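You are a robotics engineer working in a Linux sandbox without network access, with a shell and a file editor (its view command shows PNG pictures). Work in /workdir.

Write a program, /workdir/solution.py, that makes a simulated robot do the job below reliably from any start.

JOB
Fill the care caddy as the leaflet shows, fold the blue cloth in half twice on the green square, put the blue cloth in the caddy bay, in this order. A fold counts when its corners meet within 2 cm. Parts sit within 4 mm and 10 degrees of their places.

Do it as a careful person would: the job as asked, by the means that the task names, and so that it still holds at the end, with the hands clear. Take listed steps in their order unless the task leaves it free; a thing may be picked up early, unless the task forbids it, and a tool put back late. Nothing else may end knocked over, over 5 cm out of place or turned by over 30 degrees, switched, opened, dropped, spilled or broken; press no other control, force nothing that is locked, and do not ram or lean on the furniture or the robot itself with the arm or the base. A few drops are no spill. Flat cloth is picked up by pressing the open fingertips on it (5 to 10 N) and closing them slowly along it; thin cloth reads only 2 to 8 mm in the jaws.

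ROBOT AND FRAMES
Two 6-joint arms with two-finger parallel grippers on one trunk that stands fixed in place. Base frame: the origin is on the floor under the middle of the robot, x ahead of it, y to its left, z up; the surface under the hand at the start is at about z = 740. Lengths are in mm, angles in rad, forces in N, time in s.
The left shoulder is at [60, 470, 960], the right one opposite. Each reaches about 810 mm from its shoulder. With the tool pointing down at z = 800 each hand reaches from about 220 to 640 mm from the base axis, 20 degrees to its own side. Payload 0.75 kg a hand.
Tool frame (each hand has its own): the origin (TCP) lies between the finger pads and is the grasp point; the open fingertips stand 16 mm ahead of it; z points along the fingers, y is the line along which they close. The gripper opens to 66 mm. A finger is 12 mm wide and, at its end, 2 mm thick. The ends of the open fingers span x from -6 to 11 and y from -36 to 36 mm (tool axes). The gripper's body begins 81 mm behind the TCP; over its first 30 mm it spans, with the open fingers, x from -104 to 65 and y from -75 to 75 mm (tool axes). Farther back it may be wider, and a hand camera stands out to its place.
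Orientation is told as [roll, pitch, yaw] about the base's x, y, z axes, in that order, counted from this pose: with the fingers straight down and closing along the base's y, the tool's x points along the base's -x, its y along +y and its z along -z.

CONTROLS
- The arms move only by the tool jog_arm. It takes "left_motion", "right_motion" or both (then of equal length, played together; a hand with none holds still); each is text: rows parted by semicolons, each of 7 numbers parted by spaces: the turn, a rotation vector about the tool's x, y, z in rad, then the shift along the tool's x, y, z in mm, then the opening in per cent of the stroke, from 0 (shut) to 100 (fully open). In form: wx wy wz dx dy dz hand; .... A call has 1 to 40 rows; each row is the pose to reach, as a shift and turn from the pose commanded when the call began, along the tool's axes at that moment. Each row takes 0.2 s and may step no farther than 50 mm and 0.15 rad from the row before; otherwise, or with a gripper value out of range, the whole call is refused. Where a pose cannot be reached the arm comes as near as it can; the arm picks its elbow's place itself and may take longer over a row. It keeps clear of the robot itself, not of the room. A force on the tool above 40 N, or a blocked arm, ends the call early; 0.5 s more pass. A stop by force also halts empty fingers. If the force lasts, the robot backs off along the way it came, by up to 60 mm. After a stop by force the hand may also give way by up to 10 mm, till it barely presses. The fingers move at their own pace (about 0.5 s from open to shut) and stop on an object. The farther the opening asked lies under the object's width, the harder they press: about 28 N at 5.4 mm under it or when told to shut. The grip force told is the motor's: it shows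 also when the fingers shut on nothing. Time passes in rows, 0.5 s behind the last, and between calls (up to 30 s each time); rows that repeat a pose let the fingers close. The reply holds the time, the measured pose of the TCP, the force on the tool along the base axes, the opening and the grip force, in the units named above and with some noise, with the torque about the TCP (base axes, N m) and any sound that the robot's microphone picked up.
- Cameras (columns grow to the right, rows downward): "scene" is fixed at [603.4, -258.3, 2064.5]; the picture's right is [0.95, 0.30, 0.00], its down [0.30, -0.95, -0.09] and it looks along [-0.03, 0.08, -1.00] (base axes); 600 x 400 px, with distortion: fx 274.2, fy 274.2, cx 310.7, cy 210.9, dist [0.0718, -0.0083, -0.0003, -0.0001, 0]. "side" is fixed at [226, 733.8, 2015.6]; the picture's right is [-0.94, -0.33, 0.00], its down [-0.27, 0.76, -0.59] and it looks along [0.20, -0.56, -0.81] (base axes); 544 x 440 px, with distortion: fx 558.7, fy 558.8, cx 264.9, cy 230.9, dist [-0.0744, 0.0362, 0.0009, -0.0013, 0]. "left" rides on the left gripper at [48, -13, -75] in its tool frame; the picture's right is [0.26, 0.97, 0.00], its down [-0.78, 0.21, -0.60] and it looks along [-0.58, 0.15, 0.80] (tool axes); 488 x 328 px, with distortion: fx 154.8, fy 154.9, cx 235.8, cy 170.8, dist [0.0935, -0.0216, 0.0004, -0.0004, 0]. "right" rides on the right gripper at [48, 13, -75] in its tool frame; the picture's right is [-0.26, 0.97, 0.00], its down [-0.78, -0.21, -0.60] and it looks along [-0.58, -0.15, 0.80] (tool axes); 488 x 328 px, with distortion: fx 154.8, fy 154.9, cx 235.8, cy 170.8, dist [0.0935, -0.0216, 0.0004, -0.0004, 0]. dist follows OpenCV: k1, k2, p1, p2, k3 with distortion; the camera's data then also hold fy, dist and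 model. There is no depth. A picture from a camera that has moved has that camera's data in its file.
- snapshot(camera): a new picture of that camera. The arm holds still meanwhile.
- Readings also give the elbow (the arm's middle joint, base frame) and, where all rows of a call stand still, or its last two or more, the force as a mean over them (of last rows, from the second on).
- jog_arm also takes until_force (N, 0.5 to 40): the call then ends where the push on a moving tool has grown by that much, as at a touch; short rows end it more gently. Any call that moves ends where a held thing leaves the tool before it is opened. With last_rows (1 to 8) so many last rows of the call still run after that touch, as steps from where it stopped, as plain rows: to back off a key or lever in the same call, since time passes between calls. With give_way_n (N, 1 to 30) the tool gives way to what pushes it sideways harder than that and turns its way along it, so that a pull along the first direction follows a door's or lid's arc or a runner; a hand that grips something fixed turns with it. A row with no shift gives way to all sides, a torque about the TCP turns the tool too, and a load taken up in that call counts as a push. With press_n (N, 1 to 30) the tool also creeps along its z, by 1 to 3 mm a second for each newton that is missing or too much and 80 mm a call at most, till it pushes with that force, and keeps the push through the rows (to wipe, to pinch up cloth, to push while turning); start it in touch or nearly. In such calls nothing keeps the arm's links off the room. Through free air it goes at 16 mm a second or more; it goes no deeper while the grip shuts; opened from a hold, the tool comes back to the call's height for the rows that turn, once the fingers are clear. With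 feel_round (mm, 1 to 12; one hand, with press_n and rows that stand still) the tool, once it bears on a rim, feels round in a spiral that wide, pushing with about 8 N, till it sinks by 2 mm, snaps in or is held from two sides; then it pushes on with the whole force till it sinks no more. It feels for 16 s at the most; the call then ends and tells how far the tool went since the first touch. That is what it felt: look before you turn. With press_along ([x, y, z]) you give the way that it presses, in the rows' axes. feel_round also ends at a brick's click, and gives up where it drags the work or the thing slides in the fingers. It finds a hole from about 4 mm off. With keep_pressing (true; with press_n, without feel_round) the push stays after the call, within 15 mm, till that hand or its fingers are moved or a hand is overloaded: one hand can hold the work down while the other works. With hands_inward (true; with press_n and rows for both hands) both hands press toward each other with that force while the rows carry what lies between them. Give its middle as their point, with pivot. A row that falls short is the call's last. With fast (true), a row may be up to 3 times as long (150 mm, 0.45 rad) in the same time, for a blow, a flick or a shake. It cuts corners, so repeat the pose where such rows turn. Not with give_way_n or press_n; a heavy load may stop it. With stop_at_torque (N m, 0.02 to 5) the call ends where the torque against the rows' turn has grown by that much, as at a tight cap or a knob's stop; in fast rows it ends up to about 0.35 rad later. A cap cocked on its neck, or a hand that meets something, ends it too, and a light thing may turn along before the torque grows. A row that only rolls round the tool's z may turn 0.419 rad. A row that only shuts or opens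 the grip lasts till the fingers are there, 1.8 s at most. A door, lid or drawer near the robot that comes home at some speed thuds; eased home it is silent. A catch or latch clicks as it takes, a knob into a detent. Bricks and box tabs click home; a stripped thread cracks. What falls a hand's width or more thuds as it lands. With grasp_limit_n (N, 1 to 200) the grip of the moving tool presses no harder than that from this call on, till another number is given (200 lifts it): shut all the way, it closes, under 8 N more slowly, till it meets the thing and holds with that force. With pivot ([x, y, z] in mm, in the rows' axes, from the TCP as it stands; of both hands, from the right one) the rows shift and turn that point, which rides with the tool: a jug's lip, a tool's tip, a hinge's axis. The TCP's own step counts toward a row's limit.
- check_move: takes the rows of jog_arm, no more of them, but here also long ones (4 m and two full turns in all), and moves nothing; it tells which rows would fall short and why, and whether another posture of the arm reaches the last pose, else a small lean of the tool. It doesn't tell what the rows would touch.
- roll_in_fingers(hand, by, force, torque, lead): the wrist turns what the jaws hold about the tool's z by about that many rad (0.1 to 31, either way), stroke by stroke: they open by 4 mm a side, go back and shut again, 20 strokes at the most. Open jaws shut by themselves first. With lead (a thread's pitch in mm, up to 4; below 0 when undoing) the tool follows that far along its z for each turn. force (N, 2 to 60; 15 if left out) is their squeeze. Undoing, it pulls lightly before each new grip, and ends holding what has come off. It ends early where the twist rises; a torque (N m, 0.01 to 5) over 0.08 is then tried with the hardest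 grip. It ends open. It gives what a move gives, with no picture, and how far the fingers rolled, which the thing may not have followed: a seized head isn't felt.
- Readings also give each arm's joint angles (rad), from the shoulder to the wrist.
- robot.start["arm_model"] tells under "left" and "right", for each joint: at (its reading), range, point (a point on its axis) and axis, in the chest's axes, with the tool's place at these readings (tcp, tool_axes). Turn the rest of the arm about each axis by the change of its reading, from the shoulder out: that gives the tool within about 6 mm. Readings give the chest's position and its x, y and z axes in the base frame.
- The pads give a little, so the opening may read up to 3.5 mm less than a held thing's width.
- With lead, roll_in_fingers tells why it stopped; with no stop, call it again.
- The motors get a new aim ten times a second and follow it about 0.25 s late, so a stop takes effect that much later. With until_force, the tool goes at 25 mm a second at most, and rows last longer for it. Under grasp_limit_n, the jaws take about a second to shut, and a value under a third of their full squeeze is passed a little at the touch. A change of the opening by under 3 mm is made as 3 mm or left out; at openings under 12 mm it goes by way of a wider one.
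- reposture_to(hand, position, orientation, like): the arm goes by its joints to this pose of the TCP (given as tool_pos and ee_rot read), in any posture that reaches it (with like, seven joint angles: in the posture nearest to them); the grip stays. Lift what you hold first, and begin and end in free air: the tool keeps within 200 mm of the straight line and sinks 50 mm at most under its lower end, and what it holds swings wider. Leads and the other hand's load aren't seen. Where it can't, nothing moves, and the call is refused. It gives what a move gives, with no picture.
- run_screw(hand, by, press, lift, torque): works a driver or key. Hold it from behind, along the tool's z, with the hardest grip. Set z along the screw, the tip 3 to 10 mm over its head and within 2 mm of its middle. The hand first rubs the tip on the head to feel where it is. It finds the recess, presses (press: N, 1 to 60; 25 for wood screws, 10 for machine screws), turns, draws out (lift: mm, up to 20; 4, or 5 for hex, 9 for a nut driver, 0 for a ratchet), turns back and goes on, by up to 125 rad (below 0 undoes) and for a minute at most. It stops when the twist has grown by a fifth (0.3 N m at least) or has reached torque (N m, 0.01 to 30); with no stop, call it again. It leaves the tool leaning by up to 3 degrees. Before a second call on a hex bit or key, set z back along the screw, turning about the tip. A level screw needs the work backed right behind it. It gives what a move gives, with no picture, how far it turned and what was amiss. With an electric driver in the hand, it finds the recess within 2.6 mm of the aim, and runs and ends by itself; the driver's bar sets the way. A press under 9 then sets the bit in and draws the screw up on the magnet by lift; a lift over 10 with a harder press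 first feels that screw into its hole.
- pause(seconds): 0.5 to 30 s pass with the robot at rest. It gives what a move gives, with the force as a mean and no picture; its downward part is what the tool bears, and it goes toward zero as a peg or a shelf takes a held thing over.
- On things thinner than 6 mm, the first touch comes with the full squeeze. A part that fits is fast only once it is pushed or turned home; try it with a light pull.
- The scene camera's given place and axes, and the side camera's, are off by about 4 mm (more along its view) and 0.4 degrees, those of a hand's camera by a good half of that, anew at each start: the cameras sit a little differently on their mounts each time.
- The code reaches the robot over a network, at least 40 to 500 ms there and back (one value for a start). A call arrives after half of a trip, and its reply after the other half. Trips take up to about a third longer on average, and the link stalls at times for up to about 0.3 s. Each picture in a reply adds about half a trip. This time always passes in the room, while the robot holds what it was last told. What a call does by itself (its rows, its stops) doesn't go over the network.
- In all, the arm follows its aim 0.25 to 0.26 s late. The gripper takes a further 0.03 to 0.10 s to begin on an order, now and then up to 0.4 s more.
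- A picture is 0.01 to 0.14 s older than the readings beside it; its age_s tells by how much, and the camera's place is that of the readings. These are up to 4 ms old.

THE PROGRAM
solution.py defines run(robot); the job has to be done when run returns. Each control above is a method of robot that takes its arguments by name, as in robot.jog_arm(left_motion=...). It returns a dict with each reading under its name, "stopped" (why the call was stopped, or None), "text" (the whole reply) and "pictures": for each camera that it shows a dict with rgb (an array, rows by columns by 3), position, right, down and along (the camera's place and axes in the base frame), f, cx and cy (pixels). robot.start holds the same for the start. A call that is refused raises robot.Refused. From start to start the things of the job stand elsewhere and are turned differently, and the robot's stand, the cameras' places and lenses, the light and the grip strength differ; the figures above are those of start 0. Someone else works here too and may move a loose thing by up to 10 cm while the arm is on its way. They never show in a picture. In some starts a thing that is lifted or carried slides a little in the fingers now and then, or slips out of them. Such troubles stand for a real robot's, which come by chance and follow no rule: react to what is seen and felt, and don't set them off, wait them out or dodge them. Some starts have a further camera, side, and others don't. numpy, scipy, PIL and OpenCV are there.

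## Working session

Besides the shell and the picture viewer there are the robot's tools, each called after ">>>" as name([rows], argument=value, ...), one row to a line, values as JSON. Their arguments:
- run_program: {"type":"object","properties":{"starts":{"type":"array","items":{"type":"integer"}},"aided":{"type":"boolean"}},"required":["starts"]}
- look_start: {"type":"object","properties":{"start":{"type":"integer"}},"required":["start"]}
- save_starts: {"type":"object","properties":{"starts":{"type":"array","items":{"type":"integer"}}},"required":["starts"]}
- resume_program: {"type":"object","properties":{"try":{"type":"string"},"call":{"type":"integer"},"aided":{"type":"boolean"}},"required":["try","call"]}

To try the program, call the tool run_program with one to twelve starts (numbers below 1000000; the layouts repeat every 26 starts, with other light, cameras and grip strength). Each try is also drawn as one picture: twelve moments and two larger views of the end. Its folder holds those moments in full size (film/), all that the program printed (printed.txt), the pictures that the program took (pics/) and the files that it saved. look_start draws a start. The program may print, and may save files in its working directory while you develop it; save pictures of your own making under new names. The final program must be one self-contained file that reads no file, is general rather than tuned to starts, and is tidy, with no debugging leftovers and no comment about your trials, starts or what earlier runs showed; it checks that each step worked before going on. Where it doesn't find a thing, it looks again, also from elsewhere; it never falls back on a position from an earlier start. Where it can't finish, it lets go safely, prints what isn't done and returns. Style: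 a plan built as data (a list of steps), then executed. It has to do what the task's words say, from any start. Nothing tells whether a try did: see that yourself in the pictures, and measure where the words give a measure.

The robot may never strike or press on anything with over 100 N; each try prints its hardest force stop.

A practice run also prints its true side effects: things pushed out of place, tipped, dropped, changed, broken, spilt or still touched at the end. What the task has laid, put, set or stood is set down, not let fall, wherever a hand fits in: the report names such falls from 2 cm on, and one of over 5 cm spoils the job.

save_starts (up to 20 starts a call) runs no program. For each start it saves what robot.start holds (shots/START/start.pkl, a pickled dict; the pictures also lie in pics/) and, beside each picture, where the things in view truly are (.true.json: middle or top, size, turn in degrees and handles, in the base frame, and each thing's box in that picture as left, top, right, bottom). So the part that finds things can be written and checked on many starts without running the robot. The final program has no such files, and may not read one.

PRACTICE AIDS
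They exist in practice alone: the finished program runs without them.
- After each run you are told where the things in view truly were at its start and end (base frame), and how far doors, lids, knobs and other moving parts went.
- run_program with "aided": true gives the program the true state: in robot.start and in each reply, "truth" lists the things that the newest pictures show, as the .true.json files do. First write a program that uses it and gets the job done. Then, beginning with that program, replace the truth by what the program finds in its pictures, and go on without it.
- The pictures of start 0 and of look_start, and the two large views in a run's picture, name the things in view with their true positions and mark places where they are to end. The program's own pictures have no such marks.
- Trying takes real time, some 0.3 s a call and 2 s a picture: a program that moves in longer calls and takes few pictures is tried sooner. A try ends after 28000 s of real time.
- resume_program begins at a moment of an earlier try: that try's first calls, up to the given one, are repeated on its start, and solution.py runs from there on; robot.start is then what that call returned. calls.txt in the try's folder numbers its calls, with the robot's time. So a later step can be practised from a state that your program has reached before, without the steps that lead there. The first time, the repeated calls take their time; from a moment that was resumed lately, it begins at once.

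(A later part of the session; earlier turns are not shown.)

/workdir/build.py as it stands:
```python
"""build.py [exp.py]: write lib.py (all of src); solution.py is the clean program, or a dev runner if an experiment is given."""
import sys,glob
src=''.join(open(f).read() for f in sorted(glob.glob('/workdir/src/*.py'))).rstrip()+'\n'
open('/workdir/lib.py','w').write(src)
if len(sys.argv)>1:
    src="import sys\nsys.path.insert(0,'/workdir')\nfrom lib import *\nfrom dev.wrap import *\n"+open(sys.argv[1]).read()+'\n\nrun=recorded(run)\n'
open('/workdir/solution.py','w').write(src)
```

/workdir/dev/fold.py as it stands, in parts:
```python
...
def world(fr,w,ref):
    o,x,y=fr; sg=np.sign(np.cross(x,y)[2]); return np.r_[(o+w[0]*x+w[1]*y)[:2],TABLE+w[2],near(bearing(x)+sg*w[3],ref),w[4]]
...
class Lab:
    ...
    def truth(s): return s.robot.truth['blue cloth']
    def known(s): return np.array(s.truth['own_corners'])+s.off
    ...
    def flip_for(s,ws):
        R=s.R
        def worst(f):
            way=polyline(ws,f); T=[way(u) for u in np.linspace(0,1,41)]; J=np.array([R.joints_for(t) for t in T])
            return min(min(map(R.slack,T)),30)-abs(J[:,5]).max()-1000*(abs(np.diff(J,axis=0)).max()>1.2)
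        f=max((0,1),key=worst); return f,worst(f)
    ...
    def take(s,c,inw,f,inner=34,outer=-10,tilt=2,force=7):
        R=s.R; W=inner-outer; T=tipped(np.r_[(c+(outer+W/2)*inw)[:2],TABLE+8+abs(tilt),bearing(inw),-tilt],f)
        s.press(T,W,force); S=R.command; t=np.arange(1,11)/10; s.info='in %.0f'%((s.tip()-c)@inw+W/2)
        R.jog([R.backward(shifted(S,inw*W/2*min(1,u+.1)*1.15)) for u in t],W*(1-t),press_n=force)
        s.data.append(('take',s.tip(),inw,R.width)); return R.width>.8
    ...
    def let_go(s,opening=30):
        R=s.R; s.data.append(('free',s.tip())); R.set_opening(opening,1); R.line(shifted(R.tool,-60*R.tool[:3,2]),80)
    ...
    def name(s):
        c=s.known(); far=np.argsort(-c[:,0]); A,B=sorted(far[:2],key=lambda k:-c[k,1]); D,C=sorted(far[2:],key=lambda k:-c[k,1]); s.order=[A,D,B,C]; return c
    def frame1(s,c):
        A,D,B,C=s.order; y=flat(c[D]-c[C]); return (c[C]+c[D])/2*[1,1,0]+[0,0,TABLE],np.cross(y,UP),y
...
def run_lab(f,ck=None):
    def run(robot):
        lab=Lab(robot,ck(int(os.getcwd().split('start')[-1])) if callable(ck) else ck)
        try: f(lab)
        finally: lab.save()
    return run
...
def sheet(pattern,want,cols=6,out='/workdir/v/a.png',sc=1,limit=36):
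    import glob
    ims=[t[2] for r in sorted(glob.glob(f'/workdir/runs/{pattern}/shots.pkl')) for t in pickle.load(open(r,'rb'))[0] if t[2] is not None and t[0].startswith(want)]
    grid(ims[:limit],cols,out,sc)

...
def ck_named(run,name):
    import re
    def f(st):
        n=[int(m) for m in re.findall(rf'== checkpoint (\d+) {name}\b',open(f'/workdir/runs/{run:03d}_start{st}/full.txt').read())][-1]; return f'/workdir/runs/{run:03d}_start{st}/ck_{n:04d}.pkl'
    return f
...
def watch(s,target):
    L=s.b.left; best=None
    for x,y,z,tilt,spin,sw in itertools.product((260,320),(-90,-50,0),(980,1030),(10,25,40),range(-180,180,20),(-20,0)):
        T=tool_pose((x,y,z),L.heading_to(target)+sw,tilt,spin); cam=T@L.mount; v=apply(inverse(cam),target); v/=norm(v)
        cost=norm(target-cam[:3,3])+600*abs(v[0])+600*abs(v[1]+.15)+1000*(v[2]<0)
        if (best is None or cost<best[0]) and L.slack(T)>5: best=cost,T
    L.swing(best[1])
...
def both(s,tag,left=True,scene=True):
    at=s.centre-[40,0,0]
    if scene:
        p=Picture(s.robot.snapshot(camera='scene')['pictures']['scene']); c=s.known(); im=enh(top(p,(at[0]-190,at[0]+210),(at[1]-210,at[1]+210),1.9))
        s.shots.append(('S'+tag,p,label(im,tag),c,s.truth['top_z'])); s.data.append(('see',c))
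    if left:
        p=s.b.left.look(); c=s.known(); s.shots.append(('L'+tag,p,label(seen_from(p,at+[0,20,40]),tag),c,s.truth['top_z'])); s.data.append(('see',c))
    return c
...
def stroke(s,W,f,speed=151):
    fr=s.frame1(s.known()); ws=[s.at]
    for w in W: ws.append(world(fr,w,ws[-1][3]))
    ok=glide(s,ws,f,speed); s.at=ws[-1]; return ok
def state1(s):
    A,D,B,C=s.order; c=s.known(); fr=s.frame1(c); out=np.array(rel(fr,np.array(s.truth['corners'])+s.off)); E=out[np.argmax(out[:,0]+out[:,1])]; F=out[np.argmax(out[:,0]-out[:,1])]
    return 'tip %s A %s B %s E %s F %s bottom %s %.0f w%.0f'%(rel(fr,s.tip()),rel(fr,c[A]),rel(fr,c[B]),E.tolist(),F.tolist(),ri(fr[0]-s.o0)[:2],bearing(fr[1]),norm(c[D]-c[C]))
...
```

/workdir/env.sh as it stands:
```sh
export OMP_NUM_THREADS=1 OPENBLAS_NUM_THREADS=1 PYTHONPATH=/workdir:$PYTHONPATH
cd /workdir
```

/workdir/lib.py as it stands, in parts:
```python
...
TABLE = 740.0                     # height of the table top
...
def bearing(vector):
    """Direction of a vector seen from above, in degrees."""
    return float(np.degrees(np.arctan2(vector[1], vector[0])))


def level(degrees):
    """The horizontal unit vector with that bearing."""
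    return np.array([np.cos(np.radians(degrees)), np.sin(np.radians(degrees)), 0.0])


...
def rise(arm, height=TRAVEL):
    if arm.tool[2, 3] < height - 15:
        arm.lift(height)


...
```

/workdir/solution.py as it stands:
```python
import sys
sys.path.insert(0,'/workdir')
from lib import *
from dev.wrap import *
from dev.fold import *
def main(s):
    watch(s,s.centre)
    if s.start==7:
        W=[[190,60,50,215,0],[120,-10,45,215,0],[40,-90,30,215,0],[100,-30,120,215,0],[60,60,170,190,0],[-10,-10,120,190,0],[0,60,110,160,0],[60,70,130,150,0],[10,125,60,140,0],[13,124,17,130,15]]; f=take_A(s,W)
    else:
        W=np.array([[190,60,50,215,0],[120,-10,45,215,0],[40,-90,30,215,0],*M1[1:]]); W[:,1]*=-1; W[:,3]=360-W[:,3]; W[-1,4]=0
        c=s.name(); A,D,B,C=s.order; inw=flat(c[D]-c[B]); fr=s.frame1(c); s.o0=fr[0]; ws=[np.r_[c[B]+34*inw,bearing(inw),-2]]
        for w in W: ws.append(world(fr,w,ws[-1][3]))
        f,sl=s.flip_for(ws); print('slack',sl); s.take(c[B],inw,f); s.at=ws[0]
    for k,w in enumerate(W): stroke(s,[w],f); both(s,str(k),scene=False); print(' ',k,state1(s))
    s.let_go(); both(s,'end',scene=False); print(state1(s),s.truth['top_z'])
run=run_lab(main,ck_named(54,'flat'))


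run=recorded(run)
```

```bash
cd /workdir && . ./env.sh && cat >> dev/fold.py <<'E'
def take_edge(s,W,t=0,inner=30,outer=-12):
    c=s.name(); A,D,B,C=s.order; fr=s.frame1(c); o,x,y=fr; inw=-x; s.o0=o; p=(c[A]+c[B])/2+t*y; ws=[np.r_[p+inner*inw,bearing(inw),-2]]
    for w in W: ws.append(world(fr,w,ws[-1][3]))
    f,sl=s.flip_for(ws); ok=s.take(p,inw,f,inner,outer); s.at=ws[0]; print('slack %.0f'%sl,s.R.width); return f
E
cat > exp/hand3.py <<'E'
from dev.fold import *
def main(s):
    watch(s,s.centre)
    W={7:[[190,0,60],[100,0,90],[10,0,80],[-60,0,50],[-100,0,30],[-50,0,70],[10,0,70],[25,0,17]],
       5:[[220,0,90],[140,0,170],[60,0,200],[-20,0,150],[-70,0,60],[-20,0,40],[25,0,17]]}[s.start]
    W=[[*w,180,0] for w in W]; f=take_edge(s,W)
    for k,w in enumerate(W): stroke(s,[w],f); both(s,str(k),scene=False); print(' ',k,state1(s))
    s.let_go(); rise(s.R); both(s,'end',scene=False); print(state1(s),s.truth['top_z'])
run=run_lab(main,ck_named(54,'flat'))
E
python build.py exp/hand3.py
```

```text
(no output)
```

>>> resume_program(try="054_start7", call=59, aided=true)

```text
start 7: the program ran to its end; ended at 187 s after 26 calls; force stops 0; side effects: none; picture: runs/067_start7/film.png
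truly, at the start (base frame, mm): grease tub middle [356.0, 228.0, 764.0], turned 39.0 degrees; oil bottle middle [407.0, 60.0, 785.0], turned 23.0 degrees; red nozzle brush middle [392.0, -102.0, 793.0], turned -92.0 degrees; yellow nozzle brush middle [427.0, -226.0, 793.0], turned -94.0 degrees; purple nozzle brush middle [388.0, -36.0, 793.0], turned -79.0 degrees; grease tub lid middle [385.0, 130.0, 746.0], turned -162.0 degrees; oil bottle cap middle [409.0, -152.0, 749.0], turned 113.0 degrees; blue cloth middle [618.0, -195.0, 741.0], its own corners [[468.0, -53.0, 741.0], [476.0, -334.0, 741.0], [759.0, -332.0, 741.0], [752.0, -51.0, 743.0]], 100% lying open; green square top [627.0, -565.0, 740.0], turned 90.0 degrees; caddy bay top [562.0, 50.0, 744.0], turned 90.0 degrees; care caddy middle [562.0, 105.0, 750.0], turned -90.0 degrees
truly, at the end (base frame, mm): grease tub middle [356.0, 228.0, 764.0], turned 39.0 degrees; oil bottle middle [407.0, 60.0, 785.0], turned 23.0 degrees; red nozzle brush middle [392.0, -102.0, 793.0], turned -92.0 degrees; yellow nozzle brush middle [427.0, -226.0, 793.0], turned -94.0 degrees; purple nozzle brush middle [388.0, -36.0, 793.0], turned -79.0 degrees; grease tub lid middle [385.0, 130.0, 746.0], turned -162.0 degrees; oil bottle cap middle [409.0, -152.0, 749.0], turned 113.0 degrees; blue cloth middle [339.0, -466.0, 747.0], its own corners [[308.0, -322.0, 741.0], [307.0, -603.0, 741.0], [348.0, -506.0, 743.0], [337.0, -430.0, 743.0]], 39% lying open; green square top [627.0, -565.0, 740.0], turned 90.0 degrees; caddy bay top [562.0, 50.0, 744.0], turned 90.0 degrees; care caddy middle [562.0, 105.0, 750.0], turned -90.0 degrees
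slack 20 2.4
tip [27, -1, 152] A [29, 33, 3] B [41, -43, 3] E [88, 133, 1] F [86, -141, 5] bottom [-43, 2] -0 w281 776.0
calls 26 wall 59 cpu 1
```

>>> resume_program(try="054_start5", call=58, aided=true)

```text
start 5: the program ran to its end; ended at 190 s after 23 calls; force stops 0; side effects: none; picture: runs/068_start5/film.png
truly, at the start (base frame, mm): grease tub middle [310.0, 216.0, 764.0], turned 100.0 degrees; oil bottle middle [394.0, -87.0, 785.0], turned 147.0 degrees; red nozzle brush middle [308.0, -87.0, 793.0], turned -75.0 degrees; yellow nozzle brush middle [391.0, -194.0, 793.0], turned -64.0 degrees; purple nozzle brush middle [361.0, 33.0, 793.0], turned -57.0 degrees; grease tub lid middle [294.0, 75.0, 746.0], turned 90.0 degrees; oil bottle cap middle [338.0, -228.0, 749.0], turned 133.0 degrees; blue cloth middle [576.0, -182.0, 741.0], its own corners [[425.0, -46.0, 751.0], [438.0, -324.0, 741.0], [720.0, -314.0, 741.0], [704.0, -33.0, 743.0]], 100% lying open; green square top [577.0, -565.0, 740.0], turned 90.0 degrees; caddy bay top [512.0, 50.0, 744.0], turned 90.0 degrees; care caddy middle [512.0, 105.0, 750.0], turned -90.0 degrees
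truly, at the end (base frame, mm): grease tub middle [310.0, 216.0, 764.0], turned 100.0 degrees; oil bottle middle [394.0, -87.0, 785.0], turned 147.0 degrees; red nozzle brush middle [308.0, -87.0, 793.0], turned -75.0 degrees; yellow nozzle brush middle [391.0, -194.0, 793.0], turned -64.0 degrees; purple nozzle brush middle [361.0, 33.0, 793.0], turned -57.0 degrees; grease tub lid middle [294.0, 75.0, 746.0], turned 90.0 degrees; oil bottle cap middle [338.0, -228.0, 749.0], turned 133.0 degrees; blue cloth middle [329.0, -468.0, 749.0], its own corners [[318.0, -328.0, 741.0], [338.0, -609.0, 741.0], [293.0, -437.0, 752.0], [284.0, -473.0, 742.0]], 35% lying open; green square top [577.0, -565.0, 740.0], turned 90.0 degrees; caddy bay top [512.0, 50.0, 744.0], turned 90.0 degrees; care caddy middle [512.0, 105.0, 750.0], turned -90.0 degrees
truly, parts that move: white spares box right front ear turns from 90 (shut) to 0 (open) degrees: -0 at the start, -0 to -0 on the way, -0 at the end
slack 26 2.3
tip [23, 1, 155] A [-44, -1, 2] B [-33, 34, 12] E [53, 133, 1] F [48, -133, 16] bottom [14, -1] 4 w282 787.0
calls 23 wall 57 cpu 1
```

```bash
cd /workdir && . ./env.sh && grep -h '^ ' runs/06[78]_start*/full.txt | cut -c1-130; python -c "
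from dev.fold import *
sheet('06[78]_*','L',6,sc=.8)"
```

```text
  0 tip [190, -2, 56] A [264, 74, 2] B [261, -90, 1] E [264, 74, 2] F [261, -90, 1] bottom [8, 0] 0 w282
  1 tip [100, 1, 93] A [155, 28, 11] B [153, -38, 5] E [155, 127, 16] F [141, -145, 9] bottom [8, 0] 0 w282
  2 tip [12, 1, 84] A [72, 27, 8] B [87, -33, 10] E [106, 135, 1] F [103, -143, 6] bottom [8, 0] 0 w282
  3 tip [-52, 0, 52] A [35, 28, 5] B [41, -40, 4] E [88, 134, 1] F [87, -140, 1] bottom [2, 0] 0 w282
  4 tip [-62, -1, 30] A [33, 29, 6] B [39, -45, 4] E [89, 133, 1] F [88, -140, 1] bottom [-36, 0] 1 w282
  5 tip [-43, -2, 70] A [32, 28, 5] B [41, -44, 4] E [88, 132, 1] F [86, -141, 6] bottom [-43, 2] -0 w281
  6 tip [8, 0, 70] A [30, 29, 3] B [42, -44, 3] E [88, 133, 1] F [86, -141, 5] bottom [-43, 2] -0 w281
  7 tip [25, 0, 17] A [29, 34, 3] B [41, -43, 3] E [88, 133, 1] F [86, -141, 5] bottom [-43, 2] -0 w281
  0 tip [217, -6, 88] A [247, 49, 1] B [250, -65, 1] E [204, 102, 11] F [206, -119, 10] bottom [8, 0] 1 w282
  1 tip [132, -6, 172] A [156, -2, 82] B [187, -3, 93] E [153, 98, 64] F [134, -121, 38] bottom [15, 0] 4 w283
  2 tip [59, -1, 202] A [61, -13, 118] B [104, 28, 128] E [85, 122, 42] F [101, -113, 58] bottom [16, 0] 4 w283
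  3 tip [-18, -1, 153] A [-5, -10, 68] B [17, 48, 84] E [52, 131, 1] F [70, -103, 23] bottom [15, 0] 5 w283
  4 tip [-67, 0, 62] A [-46, -2, 2] B [-34, 38, 4] E [52, 133, 1] F [49, -134, 14] bottom [14, -1] 4 w282
  5 tip [-21, 1, 40] A [-46, -1, 2] B [-32, 38, 4] E [53, 133, 1] F [49, -134, 14] bottom [14, -1] 4 w282
  6 tip [24, 0, 19] A [-44, 1, 2] B [-26, 34, 13] E [53, 133, 1] F [48, -133, 17] bottom [14, -1] 4 w282
```

View /workdir/v/a.png

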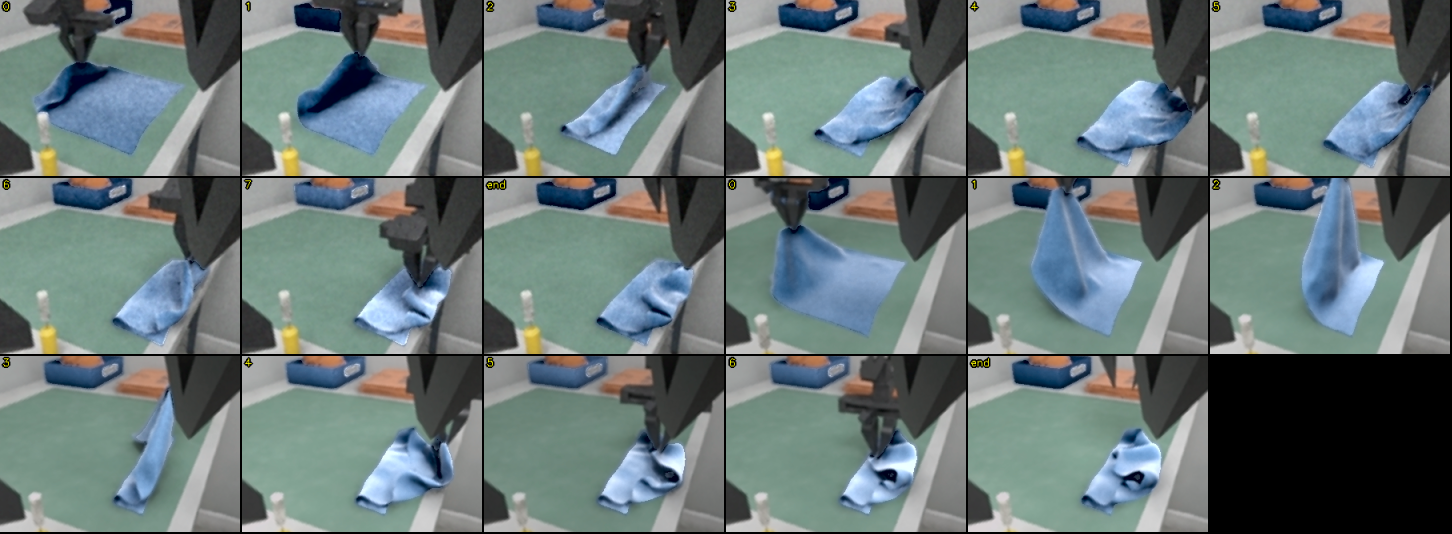

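```bash
cd /workdir && . ./env.sh && cat >> dev/fold.py <<'E'
def grasp(s,n,inw,W,tilt=2,look=True,speed=130,inner=34):
    """take corner n with the closing line at bearing inw (in the bottom's frame), go through W, let go"""
    k=s.order['ADBC'.index(n)]; c=s.known(); fr=s.frame1(c); d=level(bearing(fr[1])+inw); ws=[np.r_[c[k]+inner*d,bearing(d),-tilt]]; ws[0][2]=TABLE+3
    for w in W: ws.append(world(fr,w,ws[-1][3]))
    f,sl=s.flip_for(ws); ok=s.take(c[k],d,f,inner,inner-44,tilt); s.at=ws[0]; print(' ',n,'slack %.0f'%sl,'w',s.R.width)
    if look:
        for j,w in enumerate(W): stroke(s,[w],f,speed); both(s,n+str(j),scene=False); print('  ',j,state1(s))
    else: stroke(s,W,f,speed)
    s.let_go(); rise(s.R,900); both(s,n+' end',scene=False); print(n,state1(s),s.truth['top_z']-TABLE)
E
cat > exp/hand4.py <<'E'
from dev.fold import *
def main(s):
    watch(s,s.centre); c=s.name(); A,D,B,C=s.order; s.o0=s.frame1(c)[0]
    def to_inside(n):
        c=s.known(); fr=s.frame1(c); k,j=(A,B) if n=='A' else (B,A); e=bearing((c[j]-c[k])@np.array(fr[1:]).T); return e+(45 if n=='A' else -45)
    if s.start==5:
        grasp(s,'A',225,[[137,-31,50,205,0],[-25,-28,84,195,0],[-8,38,122,170,0],[70,90,160,150,0],[150,115,130,140,0],[190,120,70,140,0],[120,118,118,140,0],[60,118,90,140,0],[16,122,17,135,15]])
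        grasp(s,'B',to_inside('B'),[[30,-110,55,50,0],[17,-123,15,45,-10]],.7)
    else:
        grasp(s,'A',225,[[170,85,50,215,0],[75,35,20,200,10]])
        grasp(s,'B',150,[[200,-110,90,160,0],[130,-110,125,180,0],[70,-105,110,200,0],[32,-70,17,225,15]])
        grasp(s,'A',to_inside('A'),[[80,70,80,-30,0],[75,110,110,-40,0],[40,118,65,-45,0],[17,123,15,-45,-10]],.7)
        grasp(s,'B',to_inside('B'),[[30,-110,45,50,0],[17,-123,15,45,-10]],.7)
run=run_lab(main,ck_named(54,'flat'))
E
python build.py exp/hand4.py
```

```text
(no output)
```

>>> resume_program(try="054_start5", call=58, aided=true)

```text
start 5: the program ran to its end; ended at 224 s after 40 calls; force stops 0; side effects: none; picture: runs/069_start5/film.png
truly, at the start (base frame, mm): grease tub middle [310.0, 216.0, 764.0], turned 100.0 degrees; oil bottle middle [394.0, -87.0, 785.0], turned 147.0 degrees; red nozzle brush middle [308.0, -87.0, 793.0], turned -75.0 degrees; yellow nozzle brush middle [391.0, -194.0, 793.0], turned -64.0 degrees; purple nozzle brush middle [361.0, 33.0, 793.0], turned -57.0 degrees; grease tub lid middle [294.0, 75.0, 746.0], turned 90.0 degrees; oil bottle cap middle [338.0, -228.0, 749.0], turned 133.0 degrees; blue cloth middle [576.0, -182.0, 741.0], its own corners [[425.0, -46.0, 751.0], [438.0, -324.0, 741.0], [720.0, -314.0, 741.0], [704.0, -33.0, 743.0]], 100% lying open; green square top [577.0, -565.0, 740.0], turned 90.0 degrees; caddy bay top [512.0, 50.0, 744.0], turned 90.0 degrees; care caddy middle [512.0, 105.0, 750.0], turned -90.0 degrees
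truly, at the end (base frame, mm): grease tub middle [310.0, 216.0, 764.0], turned 100.0 degrees; oil bottle middle [394.0, -87.0, 785.0], turned 147.0 degrees; red nozzle brush middle [308.0, -87.0, 793.0], turned -75.0 degrees; yellow nozzle brush middle [391.0, -194.0, 793.0], turned -64.0 degrees; purple nozzle brush middle [361.0, 33.0, 793.0], turned -57.0 degrees; grease tub lid middle [294.0, 75.0, 746.0], turned 90.0 degrees; oil bottle cap middle [338.0, -228.0, 749.0], turned 133.0 degrees; blue cloth middle [391.0, -455.0, 745.0], its own corners [[330.0, -303.0, 741.0], [324.0, -576.0, 741.0], [321.0, -552.0, 741.0], [311.0, -347.0, 741.0]], 50% lying open; green square top [577.0, -565.0, 740.0], turned 90.0 degrees; caddy bay top [512.0, 50.0, 744.0], turned 90.0 degrees; care caddy middle [512.0, 105.0, 750.0], turned -90.0 degrees
truly, parts that move: white spares box right front ear turns from 90 (shut) to 0 (open) degrees: -0 at the start, -0 to -0 on the way, -0 at the end
A tip [5, 131, 145] A [-5, 131, 1] B [-21, -9, 1] E [133, 128, 14] F [87, -139, 7] bottom [16, 29] -0 w281 41.0
B tip [11, -126, 144] A [-18, 92, 1] B [-4, -113, 1] E [123, 129, 1] F [122, -146, 4] bottom [12, 28] -1 w273 32.0
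calls 40 wall 127 cpu 1
```

>>> resume_program(try="054_start7", call=59, aided=true)

```text
start 7: the program ran to its end; ended at 264 s after 59 calls; force stops 0; side effects: none; picture: runs/070_start7/film.png
truly, at the start (base frame, mm): grease tub middle [356.0, 228.0, 764.0], turned 39.0 degrees; oil bottle middle [407.0, 60.0, 785.0], turned 23.0 degrees; red nozzle brush middle [392.0, -102.0, 793.0], turned -92.0 degrees; yellow nozzle brush middle [427.0, -226.0, 793.0], turned -94.0 degrees; purple nozzle brush middle [388.0, -36.0, 793.0], turned -79.0 degrees; grease tub lid middle [385.0, 130.0, 746.0], turned -162.0 degrees; oil bottle cap middle [409.0, -152.0, 749.0], turned 113.0 degrees; blue cloth middle [618.0, -195.0, 741.0], its own corners [[468.0, -53.0, 741.0], [476.0, -334.0, 741.0], [759.0, -332.0, 741.0], [752.0, -51.0, 743.0]], 100% lying open; green square top [627.0, -565.0, 740.0], turned 90.0 degrees; caddy bay top [562.0, 50.0, 744.0], turned 90.0 degrees; care caddy middle [562.0, 105.0, 750.0], turned -90.0 degrees
truly, at the end (base frame, mm): grease tub middle [356.0, 228.0, 764.0], turned 39.0 degrees; oil bottle middle [407.0, 60.0, 785.0], turned 23.0 degrees; red nozzle brush middle [392.0, -102.0, 793.0], turned -92.0 degrees; yellow nozzle brush middle [427.0, -226.0, 793.0], turned -94.0 degrees; purple nozzle brush middle [388.0, -36.0, 793.0], turned -79.0 degrees; grease tub lid middle [385.0, 130.0, 746.0], turned -162.0 degrees; oil bottle cap middle [409.0, -152.0, 749.0], turned 113.0 degrees; blue cloth middle [469.0, -407.0, 750.0], its own corners [[448.0, -329.0, 741.0], [465.0, -552.0, 741.0], [437.0, -498.0, 749.0], [466.0, -324.0, 773.0]], 39% lying open; green square top [627.0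, -565.0, 740.0], turned 90.0 degrees; caddy bay top [562.0, 50.0, 744.0], turned 90.0 degrees; care caddy middle [562.0, 105.0, 750.0], turned -90.0 degrees
A tip [61, 27, 145] A [91, 83, 6] B [276, -117, 1] E [120, 131, 14] F [276, -117, 1] bottom [6, 8] -0 w282 27.0
B tip [23, -81, 144] A [129, 52, 5] B [10, -78, 6] E [119, 129, 16] F [126, -142, 23] bottom [4, 11] -12 w281 37.0
A tip [7, 112, 140] A [18, 118, 33] B [-24, -52, 3] E [20, 136, 21] F [107, -49, 6] bottom [107, 137] -13 w221 42.0
B tip [-15, -49, 144] A [18, 115, 33] B [-24, -56, 9] E [19, 133, 21] F [108, -47, 22] bottom [106, 24] 4 w224 43.0
calls 59 wall 203 cpu 1
```

```bash
cd /workdir && . ./env.sh && grep -h '^ ' runs/069_start*/full.txt runs/070_start*/full.txt | sed 's/ w28.$//; s/, /,/g; s/ A \[[^]]*\]\( B\)/&/' | cut -c1-130; python -c "
from dev.fold import *
sheet('0[67][09]_start[57]','L',7,sc=.7)"
```

```text
  A slack 28 w 1.9
   0 tip [137,-27,50] A [136,-22,63] B [283,-140,1] E [277,-43,14] F [283,-140,1] bottom [12,10] -2
   1 tip [-22,-29,86] A [-22,-25,101] B [125,-215,1] E [48,132,11] F [125,-215,1] bottom [12,10] -2
   2 tip [-9,37,122] A [-5,42,137] B [7,-185,1] E [52,134,5] F [141,-145,5] bottom [12,10] -2
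   3 tip [70,77,159] A [75,82,174] B [-53,-66,1] E [64,130,14] F [103,-142,5] bottom [12,22] -1
   4 tip [146,104,129] A [152,108,143] B [-28,-14,1] E [160,118,94] F [87,-140,7] bottom [16,29] -1
   5 tip [189,118,70] A [193,123,83] B [-20,-8,1] E [199,129,68] F [94,-136,23] bottom [16,29] -1
   6 tip [121,118,116] A [126,121,130] B [-20,-9,1] E [154,130,12] F [94,-135,23] bottom [16,29] -1
   7 tip [61,119,90] A [66,122,104] B [-20,-8,1] E [140,131,1] F [94,-134,23] bottom [16,28] -0
   8 tip [17,121,19] A [19,128,33] B [-21,-9,1] E [132,128,15] F [87,-139,8] bottom [16,29] -0
  B slack 17 w 2.1
   0 tip [22,-104,64] A [-16,99,1] B [23,-105,61] E [124,132,1] F [122,-148,4] bottom [12,30] -1 w272
   1 tip [19,-119,16] A [-18,92,1] B [20,-119,13] E [124,128,2] F [122,-146,4] bottom [12,28] -1 w273
  A slack 13 w 1.9
   0 tip [171,87,45] A [174,81,59] B [283,-130,1] E [172,129,11] F [283,-130,1] bottom [6,8] -0
   1 tip [78,33,23] A [78,26,36] B [275,-117,1] E [120,131,13] F [275,-117,1] bottom [6,8] -0
  B slack 21 w 2.5
   0 tip [206,-103,85] A [94,79,6] B [207,-101,99] E [120,130,15] F [198,-123,75] bottom [6,10] -4
   1 tip [147,-90,127] A [94,79,6] B [146,-87,141] E [119,130,15] F [167,-101,94] bottom [4,11] -12
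   2 tip [71,-103,114] A [121,59,12] B [70,-100,127] E [119,129,16] F [122,-147,3] bottom [4,11] -12
   3 tip [36,-69,20] A [129,52,6] B [32,-69,33] E [119,129,16] F [123,-146,6] bottom [4,11] -12
  A slack 29 w 4.3
   0 tip [76,37,82] A [78,38,99] B [-7,-75,3] E [77,109,38] F [121,-110,6] bottom [43,28] -6 w274
   1 tip [38,39,110] A [40,40,127] B [-17,-64,3] E [0,123,1] F [114,-74,21] bottom [86,93] -6 w246
   2 tip [16,87,66] A [18,89,83] B [-24,-60,3] E [17,119,68] F [107,-56,6] bottom [105,124] -12 w235
   3 tip [13,111,15] A [14,115,31] B [-24,-52,3] E [9,140,12] F [107,-48,6] bottom [108,135] -14 w220
  B slack 27 w 10.7
   0 tip [15,-55,49] A [20,100,31] B [10,-57,60] E [20,116,19] F [122,-59,17] bottom [103,102] -8 w186
   1 tip [0,-52,18] A [18,108,33] B [-7,-54,28] E [19,125,21] F [113,-51,22] bottom [102,32] 3 w208
```

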